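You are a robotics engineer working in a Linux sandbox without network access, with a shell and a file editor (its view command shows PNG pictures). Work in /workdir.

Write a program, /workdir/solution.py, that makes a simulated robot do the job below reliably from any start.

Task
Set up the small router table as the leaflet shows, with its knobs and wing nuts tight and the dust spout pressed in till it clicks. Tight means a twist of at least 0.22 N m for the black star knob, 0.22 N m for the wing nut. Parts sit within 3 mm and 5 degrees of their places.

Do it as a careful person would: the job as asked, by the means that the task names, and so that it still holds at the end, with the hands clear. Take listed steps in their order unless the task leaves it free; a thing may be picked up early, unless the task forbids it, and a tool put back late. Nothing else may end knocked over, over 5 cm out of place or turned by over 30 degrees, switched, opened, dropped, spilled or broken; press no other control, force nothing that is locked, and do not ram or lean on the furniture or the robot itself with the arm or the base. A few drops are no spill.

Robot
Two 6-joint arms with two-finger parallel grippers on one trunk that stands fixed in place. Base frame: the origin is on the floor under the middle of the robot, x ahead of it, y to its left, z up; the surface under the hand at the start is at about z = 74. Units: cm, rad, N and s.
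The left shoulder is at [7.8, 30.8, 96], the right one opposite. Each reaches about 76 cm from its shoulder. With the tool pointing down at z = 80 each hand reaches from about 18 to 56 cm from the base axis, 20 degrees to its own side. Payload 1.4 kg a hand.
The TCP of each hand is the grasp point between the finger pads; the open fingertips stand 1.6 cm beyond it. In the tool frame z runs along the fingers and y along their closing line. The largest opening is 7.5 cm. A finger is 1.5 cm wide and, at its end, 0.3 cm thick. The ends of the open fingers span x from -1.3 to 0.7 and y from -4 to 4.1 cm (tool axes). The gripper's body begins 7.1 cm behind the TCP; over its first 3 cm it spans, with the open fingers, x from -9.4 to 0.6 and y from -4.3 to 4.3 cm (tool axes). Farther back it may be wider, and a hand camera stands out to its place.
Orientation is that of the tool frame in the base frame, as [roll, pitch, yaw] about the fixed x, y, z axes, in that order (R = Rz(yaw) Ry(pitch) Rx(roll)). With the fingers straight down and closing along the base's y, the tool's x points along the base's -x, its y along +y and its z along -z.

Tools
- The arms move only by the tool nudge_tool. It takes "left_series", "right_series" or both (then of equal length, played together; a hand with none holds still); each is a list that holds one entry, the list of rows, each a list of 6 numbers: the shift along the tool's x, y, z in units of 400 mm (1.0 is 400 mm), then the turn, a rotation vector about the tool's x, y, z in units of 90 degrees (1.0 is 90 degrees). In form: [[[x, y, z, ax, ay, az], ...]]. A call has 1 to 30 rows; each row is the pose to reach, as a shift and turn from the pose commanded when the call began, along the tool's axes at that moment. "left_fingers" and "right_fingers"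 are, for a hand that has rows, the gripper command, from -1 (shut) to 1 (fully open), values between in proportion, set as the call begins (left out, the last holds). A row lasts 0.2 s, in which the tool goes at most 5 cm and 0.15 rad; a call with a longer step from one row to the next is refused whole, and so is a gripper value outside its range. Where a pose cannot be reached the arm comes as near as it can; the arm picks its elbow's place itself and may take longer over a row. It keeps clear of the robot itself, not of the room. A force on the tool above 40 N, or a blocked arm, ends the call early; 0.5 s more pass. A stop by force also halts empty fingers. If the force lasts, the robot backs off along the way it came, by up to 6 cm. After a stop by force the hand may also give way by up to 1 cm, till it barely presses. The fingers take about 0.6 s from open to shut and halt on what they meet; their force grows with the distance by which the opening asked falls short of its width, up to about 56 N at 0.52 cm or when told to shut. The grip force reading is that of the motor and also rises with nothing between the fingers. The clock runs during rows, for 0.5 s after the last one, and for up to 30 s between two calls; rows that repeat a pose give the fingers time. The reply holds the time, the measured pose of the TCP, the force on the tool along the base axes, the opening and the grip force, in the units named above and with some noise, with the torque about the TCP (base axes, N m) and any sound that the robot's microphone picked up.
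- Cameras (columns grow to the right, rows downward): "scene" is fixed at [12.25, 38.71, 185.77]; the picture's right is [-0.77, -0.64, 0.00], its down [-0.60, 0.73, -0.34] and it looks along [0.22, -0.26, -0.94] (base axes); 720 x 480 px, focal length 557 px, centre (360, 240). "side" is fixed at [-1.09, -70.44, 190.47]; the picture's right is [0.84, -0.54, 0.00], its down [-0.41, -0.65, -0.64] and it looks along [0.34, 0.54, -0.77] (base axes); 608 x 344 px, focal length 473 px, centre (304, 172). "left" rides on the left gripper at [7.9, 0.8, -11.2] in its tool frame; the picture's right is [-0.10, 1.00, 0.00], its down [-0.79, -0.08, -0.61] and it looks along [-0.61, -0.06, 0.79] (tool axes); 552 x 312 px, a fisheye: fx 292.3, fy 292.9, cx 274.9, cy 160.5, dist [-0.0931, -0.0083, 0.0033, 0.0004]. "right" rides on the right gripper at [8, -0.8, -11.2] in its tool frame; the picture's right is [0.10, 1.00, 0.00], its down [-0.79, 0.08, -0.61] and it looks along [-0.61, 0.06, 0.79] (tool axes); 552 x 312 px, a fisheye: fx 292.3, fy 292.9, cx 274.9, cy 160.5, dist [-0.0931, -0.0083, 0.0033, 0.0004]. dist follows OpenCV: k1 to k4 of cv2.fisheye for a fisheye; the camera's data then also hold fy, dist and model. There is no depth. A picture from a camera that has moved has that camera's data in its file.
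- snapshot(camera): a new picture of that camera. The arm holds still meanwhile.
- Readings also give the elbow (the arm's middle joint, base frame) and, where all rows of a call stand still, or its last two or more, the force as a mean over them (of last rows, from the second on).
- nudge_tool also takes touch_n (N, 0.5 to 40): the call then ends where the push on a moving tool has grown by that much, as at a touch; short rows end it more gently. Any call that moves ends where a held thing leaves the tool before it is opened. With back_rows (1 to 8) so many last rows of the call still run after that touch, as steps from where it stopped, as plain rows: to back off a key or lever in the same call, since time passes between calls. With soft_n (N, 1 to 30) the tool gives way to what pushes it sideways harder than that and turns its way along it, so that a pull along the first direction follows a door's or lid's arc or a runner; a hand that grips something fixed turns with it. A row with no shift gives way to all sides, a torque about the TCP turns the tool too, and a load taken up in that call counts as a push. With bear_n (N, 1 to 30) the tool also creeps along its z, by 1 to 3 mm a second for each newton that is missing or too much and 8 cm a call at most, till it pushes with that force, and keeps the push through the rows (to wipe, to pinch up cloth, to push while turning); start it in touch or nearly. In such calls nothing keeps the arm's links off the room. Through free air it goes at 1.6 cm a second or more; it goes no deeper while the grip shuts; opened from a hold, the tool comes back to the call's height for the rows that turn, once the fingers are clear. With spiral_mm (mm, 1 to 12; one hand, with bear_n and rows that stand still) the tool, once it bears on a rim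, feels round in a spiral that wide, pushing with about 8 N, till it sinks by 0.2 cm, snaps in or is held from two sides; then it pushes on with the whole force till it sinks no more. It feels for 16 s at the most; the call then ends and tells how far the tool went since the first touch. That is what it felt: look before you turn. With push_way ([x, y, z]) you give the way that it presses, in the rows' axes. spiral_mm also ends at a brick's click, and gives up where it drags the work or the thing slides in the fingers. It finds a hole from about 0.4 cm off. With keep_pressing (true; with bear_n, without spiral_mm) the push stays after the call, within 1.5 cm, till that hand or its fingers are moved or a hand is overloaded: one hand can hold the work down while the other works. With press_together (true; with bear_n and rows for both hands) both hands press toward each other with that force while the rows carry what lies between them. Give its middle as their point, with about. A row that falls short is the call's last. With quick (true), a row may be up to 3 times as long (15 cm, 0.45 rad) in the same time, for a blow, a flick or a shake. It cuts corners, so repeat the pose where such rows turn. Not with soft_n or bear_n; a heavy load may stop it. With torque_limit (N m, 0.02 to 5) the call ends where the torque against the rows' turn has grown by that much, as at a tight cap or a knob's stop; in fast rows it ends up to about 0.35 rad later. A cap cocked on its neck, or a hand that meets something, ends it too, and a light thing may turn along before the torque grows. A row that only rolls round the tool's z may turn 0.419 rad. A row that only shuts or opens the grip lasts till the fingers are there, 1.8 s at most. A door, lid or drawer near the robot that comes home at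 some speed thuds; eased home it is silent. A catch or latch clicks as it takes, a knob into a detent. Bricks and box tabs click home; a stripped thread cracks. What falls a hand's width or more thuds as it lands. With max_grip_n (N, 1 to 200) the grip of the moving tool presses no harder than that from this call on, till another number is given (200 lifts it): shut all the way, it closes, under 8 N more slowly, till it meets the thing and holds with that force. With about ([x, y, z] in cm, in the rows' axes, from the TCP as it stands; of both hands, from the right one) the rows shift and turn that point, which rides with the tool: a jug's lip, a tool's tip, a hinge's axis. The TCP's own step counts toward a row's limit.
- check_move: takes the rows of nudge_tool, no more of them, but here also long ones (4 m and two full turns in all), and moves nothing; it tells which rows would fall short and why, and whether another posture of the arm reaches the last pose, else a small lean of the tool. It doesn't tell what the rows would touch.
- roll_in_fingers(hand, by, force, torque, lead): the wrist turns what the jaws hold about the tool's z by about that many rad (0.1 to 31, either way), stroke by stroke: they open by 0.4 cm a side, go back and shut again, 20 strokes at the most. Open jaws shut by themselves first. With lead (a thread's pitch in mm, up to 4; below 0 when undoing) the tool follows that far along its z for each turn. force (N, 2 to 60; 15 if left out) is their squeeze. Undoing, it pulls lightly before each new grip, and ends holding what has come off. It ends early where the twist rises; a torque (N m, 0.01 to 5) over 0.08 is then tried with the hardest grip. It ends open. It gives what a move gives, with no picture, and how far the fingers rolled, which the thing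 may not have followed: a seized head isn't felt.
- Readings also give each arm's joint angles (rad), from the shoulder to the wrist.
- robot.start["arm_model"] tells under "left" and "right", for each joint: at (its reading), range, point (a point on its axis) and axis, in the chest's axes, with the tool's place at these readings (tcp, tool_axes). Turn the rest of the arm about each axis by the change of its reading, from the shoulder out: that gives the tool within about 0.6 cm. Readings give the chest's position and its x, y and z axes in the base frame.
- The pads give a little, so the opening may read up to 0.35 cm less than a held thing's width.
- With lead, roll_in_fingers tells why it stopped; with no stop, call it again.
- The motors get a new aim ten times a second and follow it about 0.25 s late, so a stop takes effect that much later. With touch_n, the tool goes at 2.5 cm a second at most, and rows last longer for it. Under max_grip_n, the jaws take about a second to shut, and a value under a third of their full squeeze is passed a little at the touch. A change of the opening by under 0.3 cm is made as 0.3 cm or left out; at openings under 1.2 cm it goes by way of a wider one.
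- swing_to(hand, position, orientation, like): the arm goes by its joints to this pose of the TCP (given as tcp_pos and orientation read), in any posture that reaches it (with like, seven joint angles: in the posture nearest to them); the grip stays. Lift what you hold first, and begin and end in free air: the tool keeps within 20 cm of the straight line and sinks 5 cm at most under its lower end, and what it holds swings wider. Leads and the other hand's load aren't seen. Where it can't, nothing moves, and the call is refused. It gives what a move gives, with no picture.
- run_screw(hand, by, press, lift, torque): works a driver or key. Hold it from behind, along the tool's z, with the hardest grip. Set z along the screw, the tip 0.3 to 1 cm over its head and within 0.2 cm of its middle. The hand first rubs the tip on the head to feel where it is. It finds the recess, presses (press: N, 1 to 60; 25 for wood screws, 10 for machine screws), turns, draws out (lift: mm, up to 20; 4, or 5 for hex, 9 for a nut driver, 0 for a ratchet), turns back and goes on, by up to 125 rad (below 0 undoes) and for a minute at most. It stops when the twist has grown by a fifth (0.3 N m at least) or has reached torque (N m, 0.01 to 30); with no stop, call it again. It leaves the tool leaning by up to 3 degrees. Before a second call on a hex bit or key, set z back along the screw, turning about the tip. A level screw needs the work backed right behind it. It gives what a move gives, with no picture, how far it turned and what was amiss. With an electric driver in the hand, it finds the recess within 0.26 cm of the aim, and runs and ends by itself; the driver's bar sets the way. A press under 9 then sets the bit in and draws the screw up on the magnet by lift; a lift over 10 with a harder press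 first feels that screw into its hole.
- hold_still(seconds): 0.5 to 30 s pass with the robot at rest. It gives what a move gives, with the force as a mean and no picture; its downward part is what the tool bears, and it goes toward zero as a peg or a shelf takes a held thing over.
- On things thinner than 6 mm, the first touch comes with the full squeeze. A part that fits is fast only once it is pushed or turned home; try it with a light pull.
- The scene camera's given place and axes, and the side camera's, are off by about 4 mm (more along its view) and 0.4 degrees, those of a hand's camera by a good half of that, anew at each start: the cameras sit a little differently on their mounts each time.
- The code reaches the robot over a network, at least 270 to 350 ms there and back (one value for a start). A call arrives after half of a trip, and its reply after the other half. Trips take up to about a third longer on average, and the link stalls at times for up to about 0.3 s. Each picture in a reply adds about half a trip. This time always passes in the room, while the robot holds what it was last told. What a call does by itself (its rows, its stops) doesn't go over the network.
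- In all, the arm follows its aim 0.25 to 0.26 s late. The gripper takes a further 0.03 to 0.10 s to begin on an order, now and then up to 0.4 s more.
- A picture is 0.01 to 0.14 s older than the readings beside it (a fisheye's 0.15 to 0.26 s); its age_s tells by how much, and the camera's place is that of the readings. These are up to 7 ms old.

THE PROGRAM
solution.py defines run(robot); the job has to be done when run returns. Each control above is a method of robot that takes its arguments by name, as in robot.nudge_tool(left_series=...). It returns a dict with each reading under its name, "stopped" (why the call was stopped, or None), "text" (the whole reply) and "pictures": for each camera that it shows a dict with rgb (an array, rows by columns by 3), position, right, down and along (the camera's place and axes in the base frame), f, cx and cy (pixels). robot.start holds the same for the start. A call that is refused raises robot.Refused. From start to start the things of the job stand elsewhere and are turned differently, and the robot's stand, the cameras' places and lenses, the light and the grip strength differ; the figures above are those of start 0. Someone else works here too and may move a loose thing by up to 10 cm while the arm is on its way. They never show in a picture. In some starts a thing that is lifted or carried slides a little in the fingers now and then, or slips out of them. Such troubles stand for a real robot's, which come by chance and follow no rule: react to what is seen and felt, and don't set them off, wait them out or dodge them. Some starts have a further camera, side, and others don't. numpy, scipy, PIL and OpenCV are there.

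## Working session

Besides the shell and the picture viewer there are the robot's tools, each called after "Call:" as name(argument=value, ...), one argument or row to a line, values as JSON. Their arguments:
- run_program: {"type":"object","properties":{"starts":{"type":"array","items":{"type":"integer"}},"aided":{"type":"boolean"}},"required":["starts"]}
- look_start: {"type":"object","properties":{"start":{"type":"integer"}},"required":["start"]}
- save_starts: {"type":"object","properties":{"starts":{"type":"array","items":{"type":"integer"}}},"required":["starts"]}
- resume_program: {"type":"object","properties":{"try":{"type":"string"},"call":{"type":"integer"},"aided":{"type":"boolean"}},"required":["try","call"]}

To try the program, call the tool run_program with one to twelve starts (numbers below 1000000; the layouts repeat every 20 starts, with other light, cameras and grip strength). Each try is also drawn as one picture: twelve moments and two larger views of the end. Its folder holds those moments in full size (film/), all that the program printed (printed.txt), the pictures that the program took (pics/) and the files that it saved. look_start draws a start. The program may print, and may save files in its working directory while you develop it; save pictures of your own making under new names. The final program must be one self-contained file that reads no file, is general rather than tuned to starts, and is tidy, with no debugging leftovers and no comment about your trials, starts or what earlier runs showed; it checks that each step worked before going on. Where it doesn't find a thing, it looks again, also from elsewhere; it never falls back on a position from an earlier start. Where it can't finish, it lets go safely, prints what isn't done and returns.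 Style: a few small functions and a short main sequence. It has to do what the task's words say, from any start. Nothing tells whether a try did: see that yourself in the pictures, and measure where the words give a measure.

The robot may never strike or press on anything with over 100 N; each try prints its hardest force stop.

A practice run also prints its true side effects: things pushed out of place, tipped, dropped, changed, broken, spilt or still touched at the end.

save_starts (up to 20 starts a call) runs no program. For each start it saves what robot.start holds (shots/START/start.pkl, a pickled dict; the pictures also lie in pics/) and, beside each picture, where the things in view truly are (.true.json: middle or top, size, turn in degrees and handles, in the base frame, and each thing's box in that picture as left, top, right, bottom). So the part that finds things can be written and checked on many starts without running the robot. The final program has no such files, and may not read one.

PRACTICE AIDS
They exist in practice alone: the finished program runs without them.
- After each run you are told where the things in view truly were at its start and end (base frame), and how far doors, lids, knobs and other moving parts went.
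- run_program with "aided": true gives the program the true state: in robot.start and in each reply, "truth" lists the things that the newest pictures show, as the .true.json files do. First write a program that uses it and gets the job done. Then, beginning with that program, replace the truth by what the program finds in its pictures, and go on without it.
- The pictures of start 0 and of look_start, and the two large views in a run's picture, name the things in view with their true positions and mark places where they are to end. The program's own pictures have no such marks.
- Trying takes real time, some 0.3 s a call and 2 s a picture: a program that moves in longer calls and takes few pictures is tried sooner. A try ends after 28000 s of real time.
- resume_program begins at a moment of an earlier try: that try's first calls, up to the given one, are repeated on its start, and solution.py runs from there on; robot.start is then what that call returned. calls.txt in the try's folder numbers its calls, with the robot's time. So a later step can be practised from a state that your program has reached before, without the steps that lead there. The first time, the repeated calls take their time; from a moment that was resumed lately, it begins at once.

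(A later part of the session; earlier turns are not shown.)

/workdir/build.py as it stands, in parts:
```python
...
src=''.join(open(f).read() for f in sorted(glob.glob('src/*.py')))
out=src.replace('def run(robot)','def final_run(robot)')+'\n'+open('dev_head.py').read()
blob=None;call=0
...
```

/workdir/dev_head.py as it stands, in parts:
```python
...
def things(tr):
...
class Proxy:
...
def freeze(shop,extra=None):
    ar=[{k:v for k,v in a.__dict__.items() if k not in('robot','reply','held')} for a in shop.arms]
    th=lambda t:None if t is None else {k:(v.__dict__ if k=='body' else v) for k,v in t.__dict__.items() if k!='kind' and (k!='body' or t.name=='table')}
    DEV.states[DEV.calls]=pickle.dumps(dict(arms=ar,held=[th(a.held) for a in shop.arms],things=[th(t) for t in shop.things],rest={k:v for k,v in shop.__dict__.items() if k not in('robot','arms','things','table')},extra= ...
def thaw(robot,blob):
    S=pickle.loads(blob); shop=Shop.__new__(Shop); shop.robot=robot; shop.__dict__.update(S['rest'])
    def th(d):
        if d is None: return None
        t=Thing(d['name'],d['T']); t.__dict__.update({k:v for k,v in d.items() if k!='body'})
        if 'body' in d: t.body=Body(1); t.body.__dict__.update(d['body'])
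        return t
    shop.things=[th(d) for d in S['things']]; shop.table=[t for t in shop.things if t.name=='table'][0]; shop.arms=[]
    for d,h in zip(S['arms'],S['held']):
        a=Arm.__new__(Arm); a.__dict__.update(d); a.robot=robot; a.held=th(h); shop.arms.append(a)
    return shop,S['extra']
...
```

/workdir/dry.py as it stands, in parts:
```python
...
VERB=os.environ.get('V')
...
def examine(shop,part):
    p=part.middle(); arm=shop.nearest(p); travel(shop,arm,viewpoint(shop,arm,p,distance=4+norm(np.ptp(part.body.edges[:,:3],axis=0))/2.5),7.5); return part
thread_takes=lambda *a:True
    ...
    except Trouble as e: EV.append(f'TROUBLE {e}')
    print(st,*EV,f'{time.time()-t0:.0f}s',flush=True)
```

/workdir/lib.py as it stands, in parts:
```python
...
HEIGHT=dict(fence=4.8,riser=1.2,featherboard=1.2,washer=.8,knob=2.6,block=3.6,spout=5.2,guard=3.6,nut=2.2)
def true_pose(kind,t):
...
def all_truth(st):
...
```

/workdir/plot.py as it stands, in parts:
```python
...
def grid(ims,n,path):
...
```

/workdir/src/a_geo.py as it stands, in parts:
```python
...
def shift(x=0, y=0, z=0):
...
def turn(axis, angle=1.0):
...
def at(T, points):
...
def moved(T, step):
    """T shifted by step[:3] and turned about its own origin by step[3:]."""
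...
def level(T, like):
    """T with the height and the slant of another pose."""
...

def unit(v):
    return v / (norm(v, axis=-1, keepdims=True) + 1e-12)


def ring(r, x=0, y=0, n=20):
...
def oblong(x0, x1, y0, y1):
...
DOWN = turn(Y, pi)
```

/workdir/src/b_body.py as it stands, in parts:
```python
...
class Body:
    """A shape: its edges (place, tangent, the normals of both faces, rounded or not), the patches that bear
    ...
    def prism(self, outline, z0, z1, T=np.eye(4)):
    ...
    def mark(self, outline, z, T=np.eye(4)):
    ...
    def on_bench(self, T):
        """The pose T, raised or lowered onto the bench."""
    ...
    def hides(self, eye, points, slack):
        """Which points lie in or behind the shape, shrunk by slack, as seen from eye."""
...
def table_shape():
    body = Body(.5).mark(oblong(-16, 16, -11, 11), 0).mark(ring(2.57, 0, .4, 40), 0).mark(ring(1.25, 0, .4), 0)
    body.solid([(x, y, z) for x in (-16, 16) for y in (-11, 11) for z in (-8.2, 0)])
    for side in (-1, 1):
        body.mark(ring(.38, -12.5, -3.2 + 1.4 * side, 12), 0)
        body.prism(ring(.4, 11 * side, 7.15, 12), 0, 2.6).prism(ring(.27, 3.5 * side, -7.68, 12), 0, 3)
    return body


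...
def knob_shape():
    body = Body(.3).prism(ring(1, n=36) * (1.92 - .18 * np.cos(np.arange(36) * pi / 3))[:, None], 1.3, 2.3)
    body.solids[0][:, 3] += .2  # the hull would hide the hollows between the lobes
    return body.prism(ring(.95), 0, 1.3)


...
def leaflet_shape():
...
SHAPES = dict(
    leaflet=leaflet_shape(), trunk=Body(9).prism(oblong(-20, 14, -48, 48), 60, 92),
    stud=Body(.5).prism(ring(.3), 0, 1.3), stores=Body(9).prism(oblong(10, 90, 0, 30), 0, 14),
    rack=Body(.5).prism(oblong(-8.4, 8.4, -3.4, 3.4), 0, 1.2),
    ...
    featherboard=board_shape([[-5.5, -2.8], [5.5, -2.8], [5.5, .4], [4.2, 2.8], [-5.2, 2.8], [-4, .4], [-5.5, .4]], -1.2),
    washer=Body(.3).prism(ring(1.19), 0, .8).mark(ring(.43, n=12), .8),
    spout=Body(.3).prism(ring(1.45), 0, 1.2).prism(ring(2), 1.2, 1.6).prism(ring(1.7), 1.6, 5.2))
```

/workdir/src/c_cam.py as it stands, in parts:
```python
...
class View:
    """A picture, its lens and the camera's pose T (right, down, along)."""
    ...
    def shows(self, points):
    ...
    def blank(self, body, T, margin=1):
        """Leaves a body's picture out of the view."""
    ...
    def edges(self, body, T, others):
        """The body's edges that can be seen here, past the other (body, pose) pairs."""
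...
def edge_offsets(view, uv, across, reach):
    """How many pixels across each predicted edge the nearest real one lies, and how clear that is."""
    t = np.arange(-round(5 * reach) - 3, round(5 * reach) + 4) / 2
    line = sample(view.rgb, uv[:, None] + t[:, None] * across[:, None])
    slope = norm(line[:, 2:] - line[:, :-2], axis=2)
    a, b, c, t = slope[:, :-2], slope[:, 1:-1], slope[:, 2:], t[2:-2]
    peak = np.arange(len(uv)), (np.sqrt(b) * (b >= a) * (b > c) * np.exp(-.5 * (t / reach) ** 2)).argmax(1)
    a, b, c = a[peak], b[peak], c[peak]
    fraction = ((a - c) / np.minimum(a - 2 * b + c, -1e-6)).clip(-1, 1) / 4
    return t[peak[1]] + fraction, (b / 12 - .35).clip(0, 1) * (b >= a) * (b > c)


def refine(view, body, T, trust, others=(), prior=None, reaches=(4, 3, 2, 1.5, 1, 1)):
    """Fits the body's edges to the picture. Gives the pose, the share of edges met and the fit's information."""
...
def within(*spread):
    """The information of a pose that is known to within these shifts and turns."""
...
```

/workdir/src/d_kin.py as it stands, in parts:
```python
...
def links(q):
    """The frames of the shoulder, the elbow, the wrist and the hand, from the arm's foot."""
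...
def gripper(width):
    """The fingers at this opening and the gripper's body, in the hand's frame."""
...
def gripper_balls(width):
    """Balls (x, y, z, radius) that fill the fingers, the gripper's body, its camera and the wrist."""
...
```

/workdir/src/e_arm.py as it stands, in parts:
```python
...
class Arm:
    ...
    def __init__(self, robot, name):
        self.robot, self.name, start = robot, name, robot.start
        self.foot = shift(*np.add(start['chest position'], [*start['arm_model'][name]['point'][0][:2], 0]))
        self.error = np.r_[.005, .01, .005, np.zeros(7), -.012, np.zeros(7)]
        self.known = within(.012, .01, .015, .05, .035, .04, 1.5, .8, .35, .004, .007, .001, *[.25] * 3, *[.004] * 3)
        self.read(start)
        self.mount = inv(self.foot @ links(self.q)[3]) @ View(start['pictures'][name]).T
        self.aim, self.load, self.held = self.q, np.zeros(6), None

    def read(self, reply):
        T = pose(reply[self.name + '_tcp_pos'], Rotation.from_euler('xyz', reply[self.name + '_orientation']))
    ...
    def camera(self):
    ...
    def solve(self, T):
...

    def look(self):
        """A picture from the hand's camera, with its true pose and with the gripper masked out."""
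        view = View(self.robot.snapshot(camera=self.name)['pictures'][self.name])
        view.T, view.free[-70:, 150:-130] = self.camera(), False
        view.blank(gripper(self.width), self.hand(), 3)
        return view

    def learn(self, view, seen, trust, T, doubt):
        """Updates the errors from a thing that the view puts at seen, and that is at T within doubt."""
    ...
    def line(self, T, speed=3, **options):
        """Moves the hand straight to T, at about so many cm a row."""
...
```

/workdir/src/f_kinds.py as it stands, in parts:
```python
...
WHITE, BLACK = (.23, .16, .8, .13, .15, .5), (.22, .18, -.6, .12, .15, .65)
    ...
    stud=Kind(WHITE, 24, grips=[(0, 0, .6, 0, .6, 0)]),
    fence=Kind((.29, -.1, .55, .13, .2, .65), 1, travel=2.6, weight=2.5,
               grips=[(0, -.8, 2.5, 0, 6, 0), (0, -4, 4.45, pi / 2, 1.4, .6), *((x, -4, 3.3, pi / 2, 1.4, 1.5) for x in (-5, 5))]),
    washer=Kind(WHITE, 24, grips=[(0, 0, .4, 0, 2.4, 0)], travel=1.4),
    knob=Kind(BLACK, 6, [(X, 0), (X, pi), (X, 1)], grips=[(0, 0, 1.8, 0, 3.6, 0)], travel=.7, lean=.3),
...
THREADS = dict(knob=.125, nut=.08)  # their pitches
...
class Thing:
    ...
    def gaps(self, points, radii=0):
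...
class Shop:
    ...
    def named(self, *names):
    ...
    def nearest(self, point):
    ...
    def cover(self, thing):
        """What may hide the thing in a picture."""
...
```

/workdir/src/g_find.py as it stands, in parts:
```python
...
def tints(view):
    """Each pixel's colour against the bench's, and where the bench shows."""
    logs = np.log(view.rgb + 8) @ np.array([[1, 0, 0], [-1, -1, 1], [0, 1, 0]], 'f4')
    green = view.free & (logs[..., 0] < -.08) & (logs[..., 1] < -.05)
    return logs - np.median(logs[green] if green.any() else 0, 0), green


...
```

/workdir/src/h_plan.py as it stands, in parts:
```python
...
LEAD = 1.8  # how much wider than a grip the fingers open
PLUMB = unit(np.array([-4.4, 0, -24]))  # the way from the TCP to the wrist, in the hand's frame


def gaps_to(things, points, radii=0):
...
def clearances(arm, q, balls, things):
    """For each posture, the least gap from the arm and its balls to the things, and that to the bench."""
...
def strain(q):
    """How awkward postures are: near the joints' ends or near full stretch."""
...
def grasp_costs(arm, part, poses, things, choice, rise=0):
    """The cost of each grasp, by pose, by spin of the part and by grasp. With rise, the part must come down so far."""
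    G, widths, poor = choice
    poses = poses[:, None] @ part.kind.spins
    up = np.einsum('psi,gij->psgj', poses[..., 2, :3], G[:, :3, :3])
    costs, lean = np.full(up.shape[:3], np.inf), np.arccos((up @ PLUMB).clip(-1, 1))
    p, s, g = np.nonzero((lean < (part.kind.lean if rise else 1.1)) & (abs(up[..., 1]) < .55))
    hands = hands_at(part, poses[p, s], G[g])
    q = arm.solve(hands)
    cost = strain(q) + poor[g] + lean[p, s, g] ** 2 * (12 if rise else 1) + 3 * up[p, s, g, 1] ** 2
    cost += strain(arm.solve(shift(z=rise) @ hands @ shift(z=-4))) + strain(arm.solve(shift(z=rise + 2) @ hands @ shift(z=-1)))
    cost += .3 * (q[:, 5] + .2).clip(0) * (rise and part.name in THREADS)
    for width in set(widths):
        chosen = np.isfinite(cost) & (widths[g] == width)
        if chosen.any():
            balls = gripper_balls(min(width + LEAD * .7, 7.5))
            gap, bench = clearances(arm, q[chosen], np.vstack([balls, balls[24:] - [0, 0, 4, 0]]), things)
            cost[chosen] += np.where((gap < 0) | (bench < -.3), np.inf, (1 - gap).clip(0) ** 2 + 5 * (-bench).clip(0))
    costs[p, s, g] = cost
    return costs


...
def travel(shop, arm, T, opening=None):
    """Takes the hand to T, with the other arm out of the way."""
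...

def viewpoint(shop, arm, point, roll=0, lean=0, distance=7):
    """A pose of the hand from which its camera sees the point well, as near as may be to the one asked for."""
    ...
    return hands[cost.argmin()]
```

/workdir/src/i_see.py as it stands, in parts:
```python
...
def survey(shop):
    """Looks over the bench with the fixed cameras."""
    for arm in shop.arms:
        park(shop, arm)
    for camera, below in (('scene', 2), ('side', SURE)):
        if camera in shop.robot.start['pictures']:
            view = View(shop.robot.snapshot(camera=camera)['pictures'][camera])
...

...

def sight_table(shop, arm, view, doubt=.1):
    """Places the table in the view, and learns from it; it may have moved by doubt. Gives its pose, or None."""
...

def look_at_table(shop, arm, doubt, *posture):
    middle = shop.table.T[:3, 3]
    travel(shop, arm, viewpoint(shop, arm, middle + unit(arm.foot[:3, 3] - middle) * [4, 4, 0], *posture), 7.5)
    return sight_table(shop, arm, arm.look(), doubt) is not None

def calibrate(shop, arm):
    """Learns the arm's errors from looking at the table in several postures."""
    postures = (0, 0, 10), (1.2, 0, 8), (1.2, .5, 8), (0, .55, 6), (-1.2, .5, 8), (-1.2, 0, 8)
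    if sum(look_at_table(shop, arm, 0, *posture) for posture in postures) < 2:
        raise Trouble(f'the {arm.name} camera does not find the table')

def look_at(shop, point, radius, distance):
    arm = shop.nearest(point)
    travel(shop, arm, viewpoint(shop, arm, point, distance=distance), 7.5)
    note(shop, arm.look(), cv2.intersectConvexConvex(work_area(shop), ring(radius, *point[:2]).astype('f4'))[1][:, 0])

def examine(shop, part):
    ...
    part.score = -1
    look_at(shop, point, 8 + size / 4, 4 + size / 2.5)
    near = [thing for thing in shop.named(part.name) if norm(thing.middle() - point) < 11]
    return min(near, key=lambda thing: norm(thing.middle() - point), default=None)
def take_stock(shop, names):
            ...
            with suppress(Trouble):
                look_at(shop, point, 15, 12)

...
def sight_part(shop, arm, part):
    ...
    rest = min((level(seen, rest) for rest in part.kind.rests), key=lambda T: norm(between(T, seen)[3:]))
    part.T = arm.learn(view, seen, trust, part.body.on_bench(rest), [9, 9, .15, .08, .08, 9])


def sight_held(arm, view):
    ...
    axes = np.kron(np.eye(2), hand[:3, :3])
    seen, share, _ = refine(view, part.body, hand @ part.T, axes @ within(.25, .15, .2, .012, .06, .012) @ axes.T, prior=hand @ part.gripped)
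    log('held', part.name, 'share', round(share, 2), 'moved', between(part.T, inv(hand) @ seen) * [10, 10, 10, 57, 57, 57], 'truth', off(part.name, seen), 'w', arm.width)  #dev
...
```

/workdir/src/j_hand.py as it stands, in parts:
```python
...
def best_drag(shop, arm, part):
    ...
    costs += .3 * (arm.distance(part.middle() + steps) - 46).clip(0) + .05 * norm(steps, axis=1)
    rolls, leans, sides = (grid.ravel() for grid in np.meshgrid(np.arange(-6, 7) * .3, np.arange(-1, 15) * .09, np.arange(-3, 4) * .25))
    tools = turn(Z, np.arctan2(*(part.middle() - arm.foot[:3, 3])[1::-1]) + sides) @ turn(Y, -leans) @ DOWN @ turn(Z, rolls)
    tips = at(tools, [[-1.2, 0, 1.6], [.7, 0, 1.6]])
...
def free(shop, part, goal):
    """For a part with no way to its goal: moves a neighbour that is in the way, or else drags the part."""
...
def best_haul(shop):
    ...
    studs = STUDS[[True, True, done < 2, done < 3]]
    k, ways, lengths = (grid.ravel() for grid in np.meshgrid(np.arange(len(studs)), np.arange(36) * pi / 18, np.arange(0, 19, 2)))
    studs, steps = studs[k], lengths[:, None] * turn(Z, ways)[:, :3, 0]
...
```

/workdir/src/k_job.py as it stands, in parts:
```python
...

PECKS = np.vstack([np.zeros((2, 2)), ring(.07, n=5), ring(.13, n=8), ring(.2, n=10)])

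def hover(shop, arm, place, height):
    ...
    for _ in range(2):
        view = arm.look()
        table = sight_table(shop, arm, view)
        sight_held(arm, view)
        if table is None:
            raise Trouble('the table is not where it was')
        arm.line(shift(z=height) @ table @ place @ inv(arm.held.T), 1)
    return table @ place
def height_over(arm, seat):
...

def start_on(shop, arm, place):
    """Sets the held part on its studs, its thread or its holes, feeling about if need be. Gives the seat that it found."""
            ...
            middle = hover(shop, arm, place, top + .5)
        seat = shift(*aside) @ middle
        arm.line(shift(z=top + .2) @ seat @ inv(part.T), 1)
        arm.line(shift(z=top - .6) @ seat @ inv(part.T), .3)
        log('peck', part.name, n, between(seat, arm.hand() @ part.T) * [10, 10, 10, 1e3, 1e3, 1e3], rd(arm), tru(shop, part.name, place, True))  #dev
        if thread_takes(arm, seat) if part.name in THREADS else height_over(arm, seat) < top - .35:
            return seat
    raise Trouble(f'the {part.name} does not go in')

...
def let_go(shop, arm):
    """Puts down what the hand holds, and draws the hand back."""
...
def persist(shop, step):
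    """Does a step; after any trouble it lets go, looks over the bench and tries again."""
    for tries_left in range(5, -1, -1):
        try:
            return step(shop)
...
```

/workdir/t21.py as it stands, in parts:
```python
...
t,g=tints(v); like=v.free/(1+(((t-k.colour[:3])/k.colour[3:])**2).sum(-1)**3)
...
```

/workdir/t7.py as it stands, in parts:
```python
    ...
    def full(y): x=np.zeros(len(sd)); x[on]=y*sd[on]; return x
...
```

```bash
cd /workdir && cat > ed.py <<'E'
def sub(f,*pairs):
    p=f'/workdir/src/{f}.py'; s=open(p).read()
    for a,b in zip(pairs[::2],pairs[1::2]):
        assert s.count(a)==1,(f,s.count(a),a)
        s=s.replace(a,b)
    open(p,'w').write(s)
def cut(f,a,b,new):
    p=f'/workdir/src/{f}.py'; s=open(p).read(); i=s.index(a); j=s.index(b,i+1) if b else len(s)
    open(p,'w').write(s[:i]+new+s[j:])
E
python3 - <<'E'
from ed import *
sub('a_geo','''def unit(v):''','''def slid(T, ray, rise):
    """T moved along a line of sight, so that it rises by so much."""
    return shift(*ray * rise / ray[2]) @ T


def combinations(*ranges):
    return [grid.ravel() for grid in np.meshgrid(*ranges)]


def unit(v):''')
sub('b_body',"body.prism(ring(.4, 11 * side, 7.15, 12), 0, 2.6)","body.prism(ring(.4, 11 * side, 7.15, 12), 0, 2.7)",
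"(1.92 - .18 * np.cos(np.arange(36) * pi / 3))[:, None], 1.3, 2.3)","(1.95 - .18 * np.cos(np.arange(36) * pi / 3))[:, None], 1.32, 2.34)",
"body.prism(ring(.95), 0, 1.3)","body.prism(ring(.97), 0, 1.32)",
"leaflet=leaflet_shape(), trunk=Body(9).prism(oblong(-20, 14, -48, 48), 60, 92),",
"leaflet=leaflet_shape(),\n    trunk=Body(9).prism(oblong(-20, 18.5, -46, 46), 76, 88).prism(ring(8.5, 6, 30, 8), 88, 100).prism(ring(8.5, 6, -30, 8), 88, 100),",
"washer=Body(.3).prism(ring(1.19), 0, .8).mark(ring(.43, n=12), .8)","washer=Body(.3).prism(ring(1.2, n=28), 0, .8).mark(ring(.44, n=12), .8)")
sub('c_cam',"    return t[peak[1]] + fraction, (b / 12 - .35).clip(0, 1) * (b >= a) * (b > c)",
"    faint = np.minimum(5 + .08 * line.mean((1, 2)), 12)\n    return t[peak[1]] + fraction, (b / faint - .35).clip(0, 1) * (b >= a) * (b > c)")
sub('e_arm',"""        self.mount = inv(self.foot @ links(self.q)[3]) @ View(start['pictures'][name]).T
        self.aim, self.load, self.held = self.q, np.zeros(6), None
""","""        self.mount = inv(self.foot @ links(self.q)[3]) @ View(start['pictures'][name]).T
        self.aim, self.load, self.held, self.spurned = self.q, np.zeros(6), None, []
        self.field = self.view(start, np.eye(4), 7.5)
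""",
'''    def look(self):
        """A picture from the hand's camera, with its true pose and with the gripper masked out."""
        view = View(self.robot.snapshot(camera=self.name)['pictures'][self.name])
        view.T, view.free[-70:, 150:-130] = self.camera(), False
        view.blank(gripper(self.width), self.hand(), 3)
        return view
''','''    def bearing(self, point):
        return np.arctan2(*(point - self.foot[:3, 3])[1::-1])

    def dislike(self, q):
        """A cost for postures like those in which something went wrong."""
        return sum(2 * np.exp(-3 * ((q - other) ** 2).sum(-1)) for other in self.spurned)

    def view(self, reply, hand, width):
        """The picture from the hand's camera, with its true pose and with the gripper masked out."""
        view = View(reply['pictures'][self.name])
        view.T, view.free[-70:, 150:-130] = hand @ moved(self.mount, self.error[12:]), False
        view.blank(gripper(width), hand, 3)
        return view

    def look(self):
        return self.view(self.robot.snapshot(camera=self.name), self.hand(), self.width)
''')
sub('f_kinds',"travel=2.6, weight=2.5","travel=2.7, weight=2.5","2.4, 0)], travel=1.4)","2.4, 0)], travel=1.5)")
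sub('g_find',"""    return logs - np.median(logs[green] if green.any() else 0, 0), green""",
"""    logs -= np.median(logs[green], 0) if green.any() else 0
    logs[logs[..., 2] < -1.35] = BLACK[:3]
    return logs, green""")
sub('h_plan',"PLUMB = unit(np.array([-4.4, 0, -24]))  # the way from the TCP to the wrist, in the hand's frame\n",
"PLUMB = unit(np.array([-4.4, 0, -24]))  # the way from the TCP to the wrist, in the hand's frame\nSIGHT = np.linspace([2.5, 0, -2], [8, 0, -13], 7)  # the camera's line of sight\n",
"    cost += .3 * (q[:, 5] + .2).clip(0) * (rise and part.name in THREADS)\n",
"    cost += .3 * (q[:, 5] + .2).clip(0) * (rise and part.name in THREADS) + arm.dislike(q)\n    cost += 2 * (gaps_to(things, at(hands, SIGHT)).min(1) < .3)\n")
cut('h_plan','def viewpoint',None,'''def viewpoint(shop, arm, points, distance, posture=None):
    """A pose of the hand from which its camera sees the points from about so far: steeply, or with this roll and lean."""
    rolls, leans, sides, far, down = combinations(np.arange(-4, 5) * .42, np.arange(-1, 6) * .19, (-.4, 0, .4), np.arange(7) * 3 + distance, (.33, .5))
    middle = points.mean(0)
    hands = shift(*middle) @ turn(Z, arm.bearing(middle) + sides) @ turn(Y, -leans) @ DOWN @ turn(Z, rolls)
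    hands = hands @ shift(far * np.sin(down) - 8, 0, 11.2 - far * np.cos(down))
    q, eyes = arm.solve(hands), (hands @ arm.mount)[:, :3, 3]
    cost = strain(q) + arm.dislike(q) + far / 12 + sides ** 2 + 4 * (1 - arm.field.shows(at(inv(hands), points)).mean(1))
    cost += (rolls - posture[0]) ** 2 + 3 * (leans - posture[1]) ** 2 if posture else .1 * rolls ** 2 - 5 * unit(eyes - middle)[:, 2]
    cost += (3 - np.minimum(*clearances(arm, q, gripper_balls(7.5), shop.things))).clip(0) ** 2 * 3
    for thing in shop.named('table', 'leaflet', 'fence'):
        if thing.gaps(middle) > .3:
            cost += 5 * thing.body.hides(at(inv(thing.T), middle), at(inv(thing.T), eyes), -.5)
    return hands[cost.argmin()]
''')
sub('i_see','''def look_at_table(shop, arm, doubt, *posture):
    middle = shop.table.T[:3, 3]
    travel(shop, arm, viewpoint(shop, arm, middle + unit(arm.foot[:3, 3] - middle) * [4, 4, 0], *posture), 7.5)
''','''def look_at_table(shop, arm, doubt, posture=(0, 0)):
    middle = shop.table.T[:3, 3]
    travel(shop, arm, viewpoint(shop, arm, middle + unit(arm.foot[:3, 3] - middle) * [[4, 4, 0]], 22, posture), 7.5)
''',
"    postures = (0, 0, 10), (1.2, 0, 8), (1.2, .5, 8), (0, .55, 6), (-1.2, .5, 8), (-1.2, 0, 8)\n    if sum(look_at_table(shop, arm, 0, *posture)",
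"    postures = (0, 0), (1.2, 0), (1.2, .5), (0, .55), (-1.2, .5), (-1.2, 0)\n    if sum(look_at_table(shop, arm, 0, posture)",
'''def look_at(shop, point, radius, distance):
    arm = shop.nearest(point)
    travel(shop, arm, viewpoint(shop, arm, point, distance=distance), 7.5)
''','''def look_at(shop, points, radius, distance):
    point = points.mean(0)
    arm = shop.nearest(point)
    travel(shop, arm, viewpoint(shop, arm, points, distance), 7.5)
''',
"    look_at(shop, point, 8 + size / 4, 4 + size / 2.5)\n","    look_at(shop, point + 1.2 * (at(part.T, part.body.edges[::7, :3]) - point), 8 + size / 4, 16 + size / 3)\n",
"look_at(shop, point, 15, 12)","look_at(shop, np.c_[ring(6, *point[:2]), np.full(20, point[2])], 15, 25)",
"def sight_table(shop, arm, view, doubt=.1):","def sight_table(shop, arm, view, doubt=.1):",
"""    part.T = arm.learn(view, seen, trust, part.body.on_bench(rest), [9, 9, .15, .08, .08, 9])
""","""    seen = arm.learn(view, seen, trust, part.body.on_bench(rest), [9, 9, .2, .08, .08, 9])
    part.T = slid(seen, part.middle() - view.T[:3, 3], np.clip(part.body.on_bench(rest)[2, 3] - seen[2, 3], -.35, .35))
""",
"within(.25, .15, .2, .012, .06, .012)","within(.25, .15, .1, .012, .06, .012)")
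sub('j_hand',"(grid.ravel() for grid in np.meshgrid(np.arange(-6, 7) * .3, np.arange(-1, 15) * .09, np.arange(-3, 4) * .25))","combinations(np.arange(-6, 7) * .3, np.arange(-1, 15) * .09, np.arange(-3, 4) * .25)",
"np.arctan2(*(part.middle() - arm.foot[:3, 3])[1::-1]) + sides","arm.bearing(part.middle()) + sides",
"(grid.ravel() for grid in np.meshgrid(np.arange(len(studs)), np.arange(36) * pi / 18, np.arange(0, 19, 2)))","combinations(np.arange(len(studs)), np.arange(36) * pi / 18, np.arange(0, 19, 2))")
sub('k_job',"PECKS = np.vstack([np.zeros((2, 2)), ring(.07, n=5), ring(.13, n=8), ring(.2, n=10)])",
"PECKS = np.vstack([np.zeros((3, 2)), ring(.07, n=4), ring(.13, n=8), ring(.2, n=10)]) * [1.3, .9]  # along the hand's x and y",
"        seat = shift(*aside) @ middle\n","        seat = shift(*arm.hand()[:2, :2] @ aside) @ middle\n",
"""        if thread_takes(arm, seat) if part.name in THREADS else height_over(arm, seat) < top - .35:
            return seat
""","""        if part.name not in THREADS and height_over(arm, seat) < top - .35:
            return seat
        touched(arm, top - height_over(arm, seat))
        if part.name in THREADS and thread_takes(arm, seat):
            return seat
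""",
"def start_on(shop, arm, place):",'''def touched(arm, rise):
    """Corrects the held part's distance from the camera, as a touch shows it to be so much higher."""
    part, hand = arm.held, arm.hand()
    ray = part.body.middle(hand @ part.T) - arm.camera()[:3, 3]
    part.T, part.gripped = (inv(hand) @ slid(hand @ T, ray, .8 * np.clip(rise, -.3, .3)) for T in (part.T, part.gripped))


def start_on(shop, arm, place):''',
"""    view = arm.look()
    table = sight_table(shop, arm, view)
    table = shop.table.T if table is None else table
    seat = table @ level(inv(table) @ part.T, place)
    seen, share, _ = refine(view, part.body, seat, within(.3, .3, .3, .03, .03, .1), shop.cover(part))
""","""    view, fitted = arm.look(), level(inv(shop.table.T) @ part.T, place)
    part.T = shop.table.T @ fitted
    shop.things.append(part)
    table = sight_table(shop, arm, view)
    shop.things.remove(part)
    table = shop.table.T if table is None else table
    seen, share, _ = refine(view, part.body, table @ fitted, within(.3, .3, .2, .03, .03, .1), shop.cover(part))
""",
"""            for arm in shop.arms:
                let_go(shop, arm)
""","""            for arm in shop.arms:
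                arm.spurned.append(arm.q)
                let_go(shop, arm)
""",
"    for tries_left in range(5, -1, -1):\n","    for arm in shop.arms:\n        arm.spurned = []\n    for tries_left in range(5, -1, -1):\n")
s=open('dry.py').read()
s=s.replace("viewpoint(shop,arm,p,distance=4+norm(np.ptp(part.body.edges[:,:3],axis=0))/2.5)","viewpoint(shop,arm,p+1.2*(at(part.T,part.body.edges[::7,:3])-p),16+norm(np.ptp(part.body.edges[:,:3],axis=0))/3)").replace(",7.5); return part",",7.5); e=arm.camera()[:3,3]-p; VIEWS.append(f'{np.degrees(np.arccos(unit(e)[2])):.0f}/{norm(e):.0f}'); return part").replace("EV=[];","EV=[]; VIEWS=[];").replace("print(st,*EV,","print(st,*EV,*(VIEWS if VERB else []),")
open('dry.py','w').write(s)
s=open('dev_head.py').read()
s=s.replace("k not in('robot','reply','held')","k not in('robot','reply','held','field')").replace("a.held=th(h); shop.arms.append(a)","a.held=th(h); a.field=View.__new__(View); a.field.__dict__.update(d['fld']); shop.arms.append(a)")
s=s.replace("ar=[{k:v for k,v in a.__dict__.items() if k not in('robot','reply','held','field')} for a in shop.arms]","ar=[{k:v for k,v in a.__dict__.items() if k not in('robot','reply','held','field')}|dict(fld={k:v for k,v in a.field.__dict__.items() if k!='rgb'}) for a in shop.arms]")
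open('dev_head.py','w').write(s)
E
python3 t21.py 023_start1 458 spout 59.1 72.5 | tail -1;  python3 t20.py 24 | cut -c1-150 | head -14; V=1 OMP_NUM_THREADS=1 python3 dry.py 18 | cut -c1-250 | tail -32
```

```text
[(array([60.4 , 73.5 , 75.88]), np.float32(0.37298715), (0.7603358349871627, np.float32(0.27222255)))]
37: feat 0.80/0.86 fenc 0.72/0.91  2s
42: feat 0.80/0.87 fenc 0.72/0.90  2s
45: wash 0.70/0.78 knob 0.75/0.62 bloc 0.59/0.83 knob 0.65/0.57 ang4  2s
47: bloc 0.79/0.84 nut 0.74/0.70 knob 0.77/0.63 guar 0.41/0.92 rise 0.54/0.24 FALSE  2s
49: rack 0.59  1s
51:  0s
53: wash 0.77/0.85 nut 0.71/0.84 knob 0.64/0.60 bloc 0.71/0.46 ang90 nut 0.58/0.41 FALSE  MISS guard 2s
55: guar 0.87/0.76 nut 0.81/0.77 rack 0.66 wash 0.66/0.83 knob 0.75/0.58  2s
57: rack 0.67 nut 0.80/0.68 wash 0.67/0.85 nut 0.46/0.52  1s
59: nut 0.52/0.42  0s
64: nut 0.73/0.86 wash 0.68/0.93 guar 0.58/0.88  1s
66: bloc 0.68/0.96 rack 0.57 nut 0.60/0.58 FALSE nut 0.61/0.49 FALSE guar 0.48/0.72  2s
68: rack 0.64 wash 0.58/0.95  1s
70:  0s
   plan fence [38.1 46.6] 11 cost 1.5 left first 0.0 to goal 0.0 lean 10.0 10.0
   plan washer NONE [23.1 20.7 74.4] take [inf inf] goal 0.7320192326431748 16
   plan washer NONE [23.1 20.7 74.4] take [inf inf] goal 0.7320192326431748 16
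   plan washer NONE [23.1 20.7 74.4] take [inf inf] goal 0.7320192326431748 16
   plan washer NONE [23.1 20.7 74.4] take [inf inf] goal 0.7320192326431748 16
   drag washer left [1.5 0.  0. ] cost 1.9 roll lean side [ 1.5  -0.09  0.5 ] [-0.59  0.29  2.51  0.41  0.06  0.92]
18 fencl2 wash! wash! wash! wash! DRAG TROUBLE there is no free way for the left arm 17/26 8/26 7s
```

```bash
cd /workdir && python3 - <<'E'
from ed import *
sub('b_body',"oblong(-20, 18.5, -46, 46), 76, 88).prism(ring(8.5, 6, 30, 8), 88, 100).prism(ring(8.5, 6, -30, 8), 88, 100),","oblong(-20, 17.5, -45, 45), 78, 87).prism(ring(8, 6, 30, 8), 87, 99).prism(ring(8, 6, -30, 8), 87, 99),")
E
(OMP_NUM_THREADS=1 V=1 python3 dry.py 18 | cut -c1-250 | head -8 ; OMP_NUM_THREADS=1 V=1 python3 dry.py 13 | cut -c1-200 | head -9 ) > /tmp/d1.txt &  OMP_NUM_THREADS=1 V=1 python3 dry.py 5 | grep -A8 -m1 "NONE" | cut -c1-200;  OMP_NUM_THREADS=1 V=1 python3 dry.py 6 | tail -5| cut -c1-300; wait; cat /tmp/d1.txt; python3 -c "
from plot import grid; import cv2
grid([cv2.imread(f'shots/{s}/pics/000_scene.png') for s in (5,6,13,18)],2,'view/sv.png')"
```

```text
   plan nut NONE [ 72.11 -11.51  74.7 ] take [inf inf] goal 0.10433025614141055 338
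   plan nut NONE [ 72.11 -11.51  74.7 ] take [inf inf] goal 0.10433025614141055 338
   plan nut NONE [ 72.11 -11.51  74.7 ] take [inf inf] goal 0.10433025614141055 338
   drag nut right [-7.  0.  0.] cost 1.0 roll lean side [-0.6   0.9   0.25] [ 0.26  1.31  0.84  0.11 -0.2  -0.76]
   plan nut NONE [ 65.11 -11.51  74.7 ] take [inf inf] goal 0.10433025614141055 338
   plan nut NONE [ 65.11 -11.51  74.7 ] take [inf inf] goal 0.10433025614141055 338
   plan nut NONE [ 65.11 -11.51  74.7 ] take [inf inf] goal 0.10433025614141055 338
   drag nut right [-1.06 -1.06  0.  ] cost 0.6 roll lean side [0.   0.63 0.  ] [ 0.29  1.22  0.83  0.46 -0.01 -0.01]
   plan nut NONE [ 64.05 -12.57  74.7 ] take [inf inf] goal 0.10433025614141055 338
   plan nut [38.5 -4. ] 338 cost 1.6 left first 0.0 to goal 0.1 lean 10.0 10.0
   plan nut NONE [63.61 -7.5  74.7 ] take [inf inf] goal 0.05493505450331493 338
   plan nut NONE [63.61 -7.5  74.7 ] take [inf inf] goal 0.05493505450331493 338
   plan nut NONE [63.61 -7.5  74.7 ] take [inf inf] goal 0.05493505450331493 338
6 fencl2 washl3 washr4 washl2 HAUL[-8.  3.]y-1e1 knobl2 knobr3 knobl2 spou! spou! spou! spou! DRAG spoul6 spour4 spoul2 risel2 feat! feat! feat! feat! DRAG feat! feat! feat! feat! DRAG featl2 nutr4 nutl2 nut! nut! nut! TROUBLE the nut is out of reach 23/26 11/17 19/17 13/20 19/18 8/18 17/18 38/22 30
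   plan fence [38.1 46.6] 11 cost 1.5 left first 0.0 to goal 0.0 lean 10.0 10.0
   plan washer [23.1 20.7] 16 cost 2.9 left first 0.5 to goal 0.8 lean 15.0 15.0
   plan washer [ 37.1 -12.8] 16 cost 2.3 left first 0.0 to goal 0.8 lean 15.0 15.0
   plan knob [25.2  1.6] 44 cost 1.6 left first 0.0 to goal 0.1 lean 5.0 5.0
   plan knob [28.6 -6.1] 44 cost 1.5 left first 0.0 to goal 0.0 lean 10.0 10.0
   plan spout [50.4 57.8] 234 cost 5.9 left first 0.0 to [27.61 -4.51] 0.0 lean 14.0 14.0
   plan spout [30.  -5.5] 234 cost 4.4 right first 0.7 to [ 27.5 -10.5] 0.7 lean 38.0 57.0
   plan spout [ 27.5 -10.5] 234 cost 1.5 left first 0.0 to goal 0.0 lean 10.0 10.0
   plan fence NONE [63.8 60.4 76.4] take [0.45  inf] goal 0.3857663883427564 4
   plan fence NONE [63.8 60.4 76.4] take [0.45  inf] goal 0.3857663883427564 18
   plan fence [63.8 60.4] 20 cost 8.9 left first 0.4 to [53.  61.5] 0.4 lean 46.0 46.0
   plan featherboard NONE [47.  55.1 74.6] take [ 0. inf] goal 1.7418045525055361e-06 1
   drag featherboard left [-1.15 -2.77  0.  ] cost 0.0 roll lean side [0. 0. 0.] [ 0.51  1.17  0.85  1.11 -0.01 -0.03]
   plan featherboard NONE [45.85 52.33 74.6 ] take [0.05  inf] goal 0.0467467154048615 1
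   drag featherboard left [-0.57  1.39  0.  ] cost 0.0 roll lean side [0. 0. 0.] [ 0.54  1.14  0.91  1.08 -0.01  0.03]
   plan featherboard NONE [45.28 53.71 74.6 ] take [ 0. inf] goal 1.7418045525055361e-06 1
   drag featherboard left [ 0.57 -1.39  0.  ] cost 0.0 roll lean side [0. 0. 0.] [ 0.47  1.12  0.96  1.06 -0.01 -0.07]
```

View /workdir/view/sv.png

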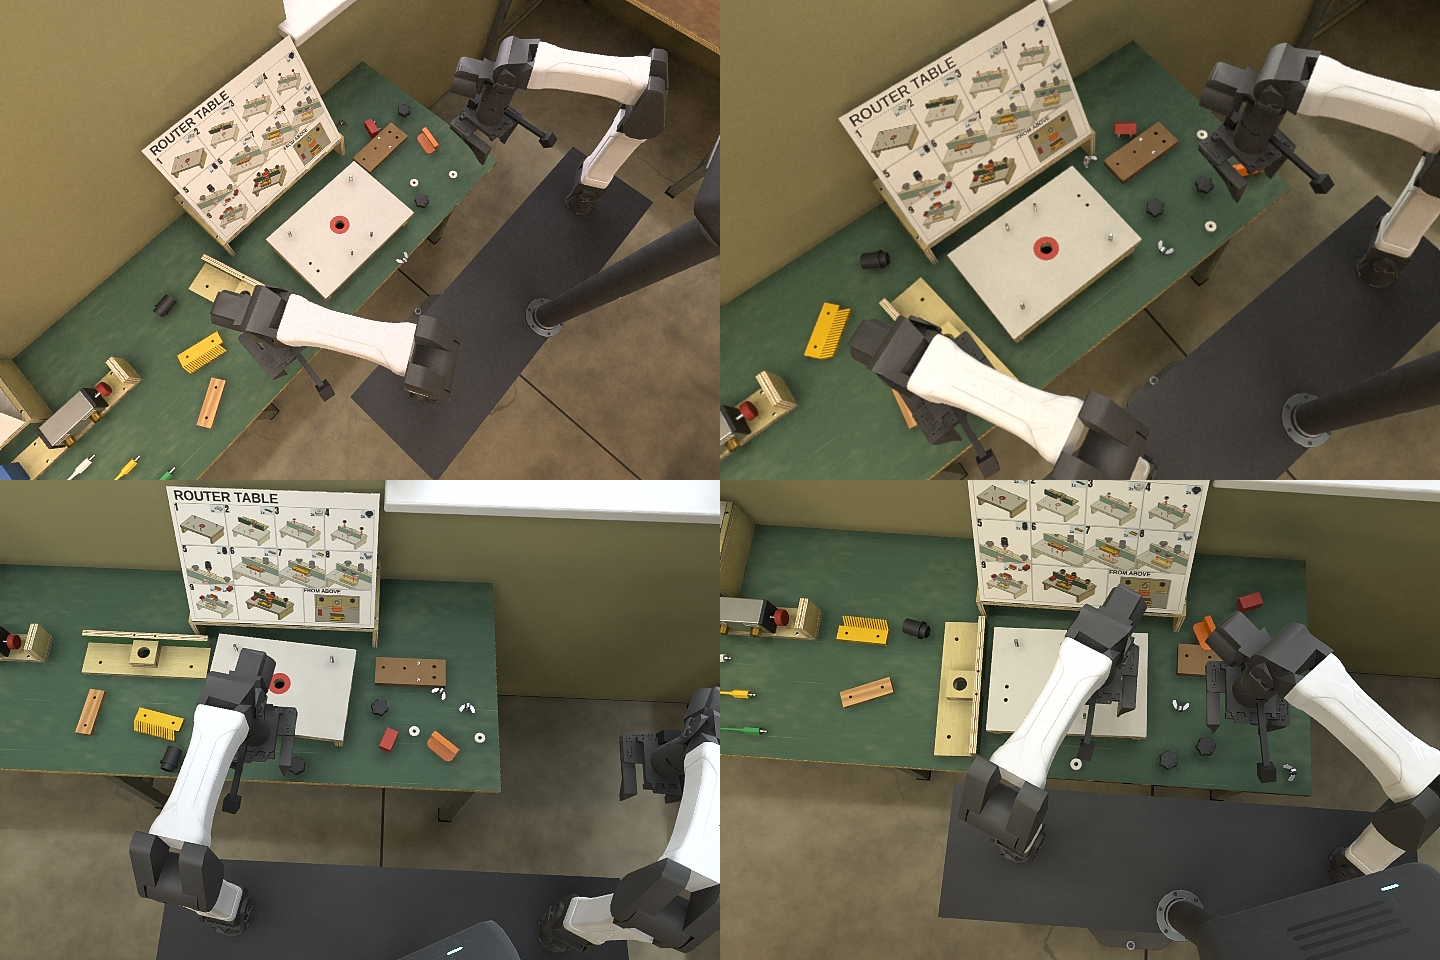

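```bash
cd /workdir && python3 - <<'E'
exec(open('lib.py').read())
for st in range(20):
    tr=all_truth(st); s=f'{st}: '
    for n,ts in tr.items():
        for t in ts:
            if n not in HEIGHT: continue
            c=np.array(t['centre']); d=min((c[:2]-[6,y] for y in (30,-30)),key=norm); r=norm(d); T=true_pose(n,t)
            cl=dict(spout=np.cross(T[:3,2],Z),nut=T[:3,0],featherboard=T[:3,1],riser=T[:3,1],guard=T[:3,1],block=T[:3,0],fence=T[:3,0]).get(n)
            a='' if cl is None else f'/{np.degrees(np.arcsin(abs(unit(cl[:2])@unit(d)))):.0f}'
            usual=dict(spout=94,nut=90,guard=21).get(n,0)
            if r>55 or t['tilt']!=usual: s+=f"{n[:5]} {r:.0f}{a}"+(f" tilt{t['tilt']} z{c[2]}" if t['tilt']!=usual else '')+', '
    print(s)
E
```

```text
0: washe 65, spout 60/23, 
1: washe 56, spout 68/49, nut 63/2, 
2: guard 49/15 tilt7 z76.1, spout 62/57, 
3: feath 57/70, 
4: spout 65/28, 
5: block 60/0 tilt90 z75.4, spout 67/74, knob 55, nut 69/57, 
6: block 59/41 tilt46 z75.4, feath 66/75, spout 68/46, nut 62/13, 
7: block 59/61, feath 57/35, spout 64/29, 
8: riser 58/49, feath 72/64, washe 65, washe 69, 
9: spout 67/11, nut 62/77, 
10: feath 74/16, spout 73/1, nut 66/48, 
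11: block 61/61, feath 64/76, spout 75/79, 
12: feath 56/39, spout 62/67, nut 69/49, 
13: fence 65/28, riser 60/50, nut 56/57, 
14: guard 68/11, riser 59/22, feath 60/11, spout 72/34, nut 67/30, 
15: block 61/11, feath 64/64, washe 56, spout 63/52, 
16: block 61/48, riser 60/39, spout 57/53, nut 68/31, 
17: block 67/89, feath 68/50, spout 57/36, knob 61, 
18: guard 53/5 tilt7 z76.1, block 58/84, feath 59/46, 
19: fence 65/63, guard 66/7, washe 71, spout 61/16, nut 64/83, 
```

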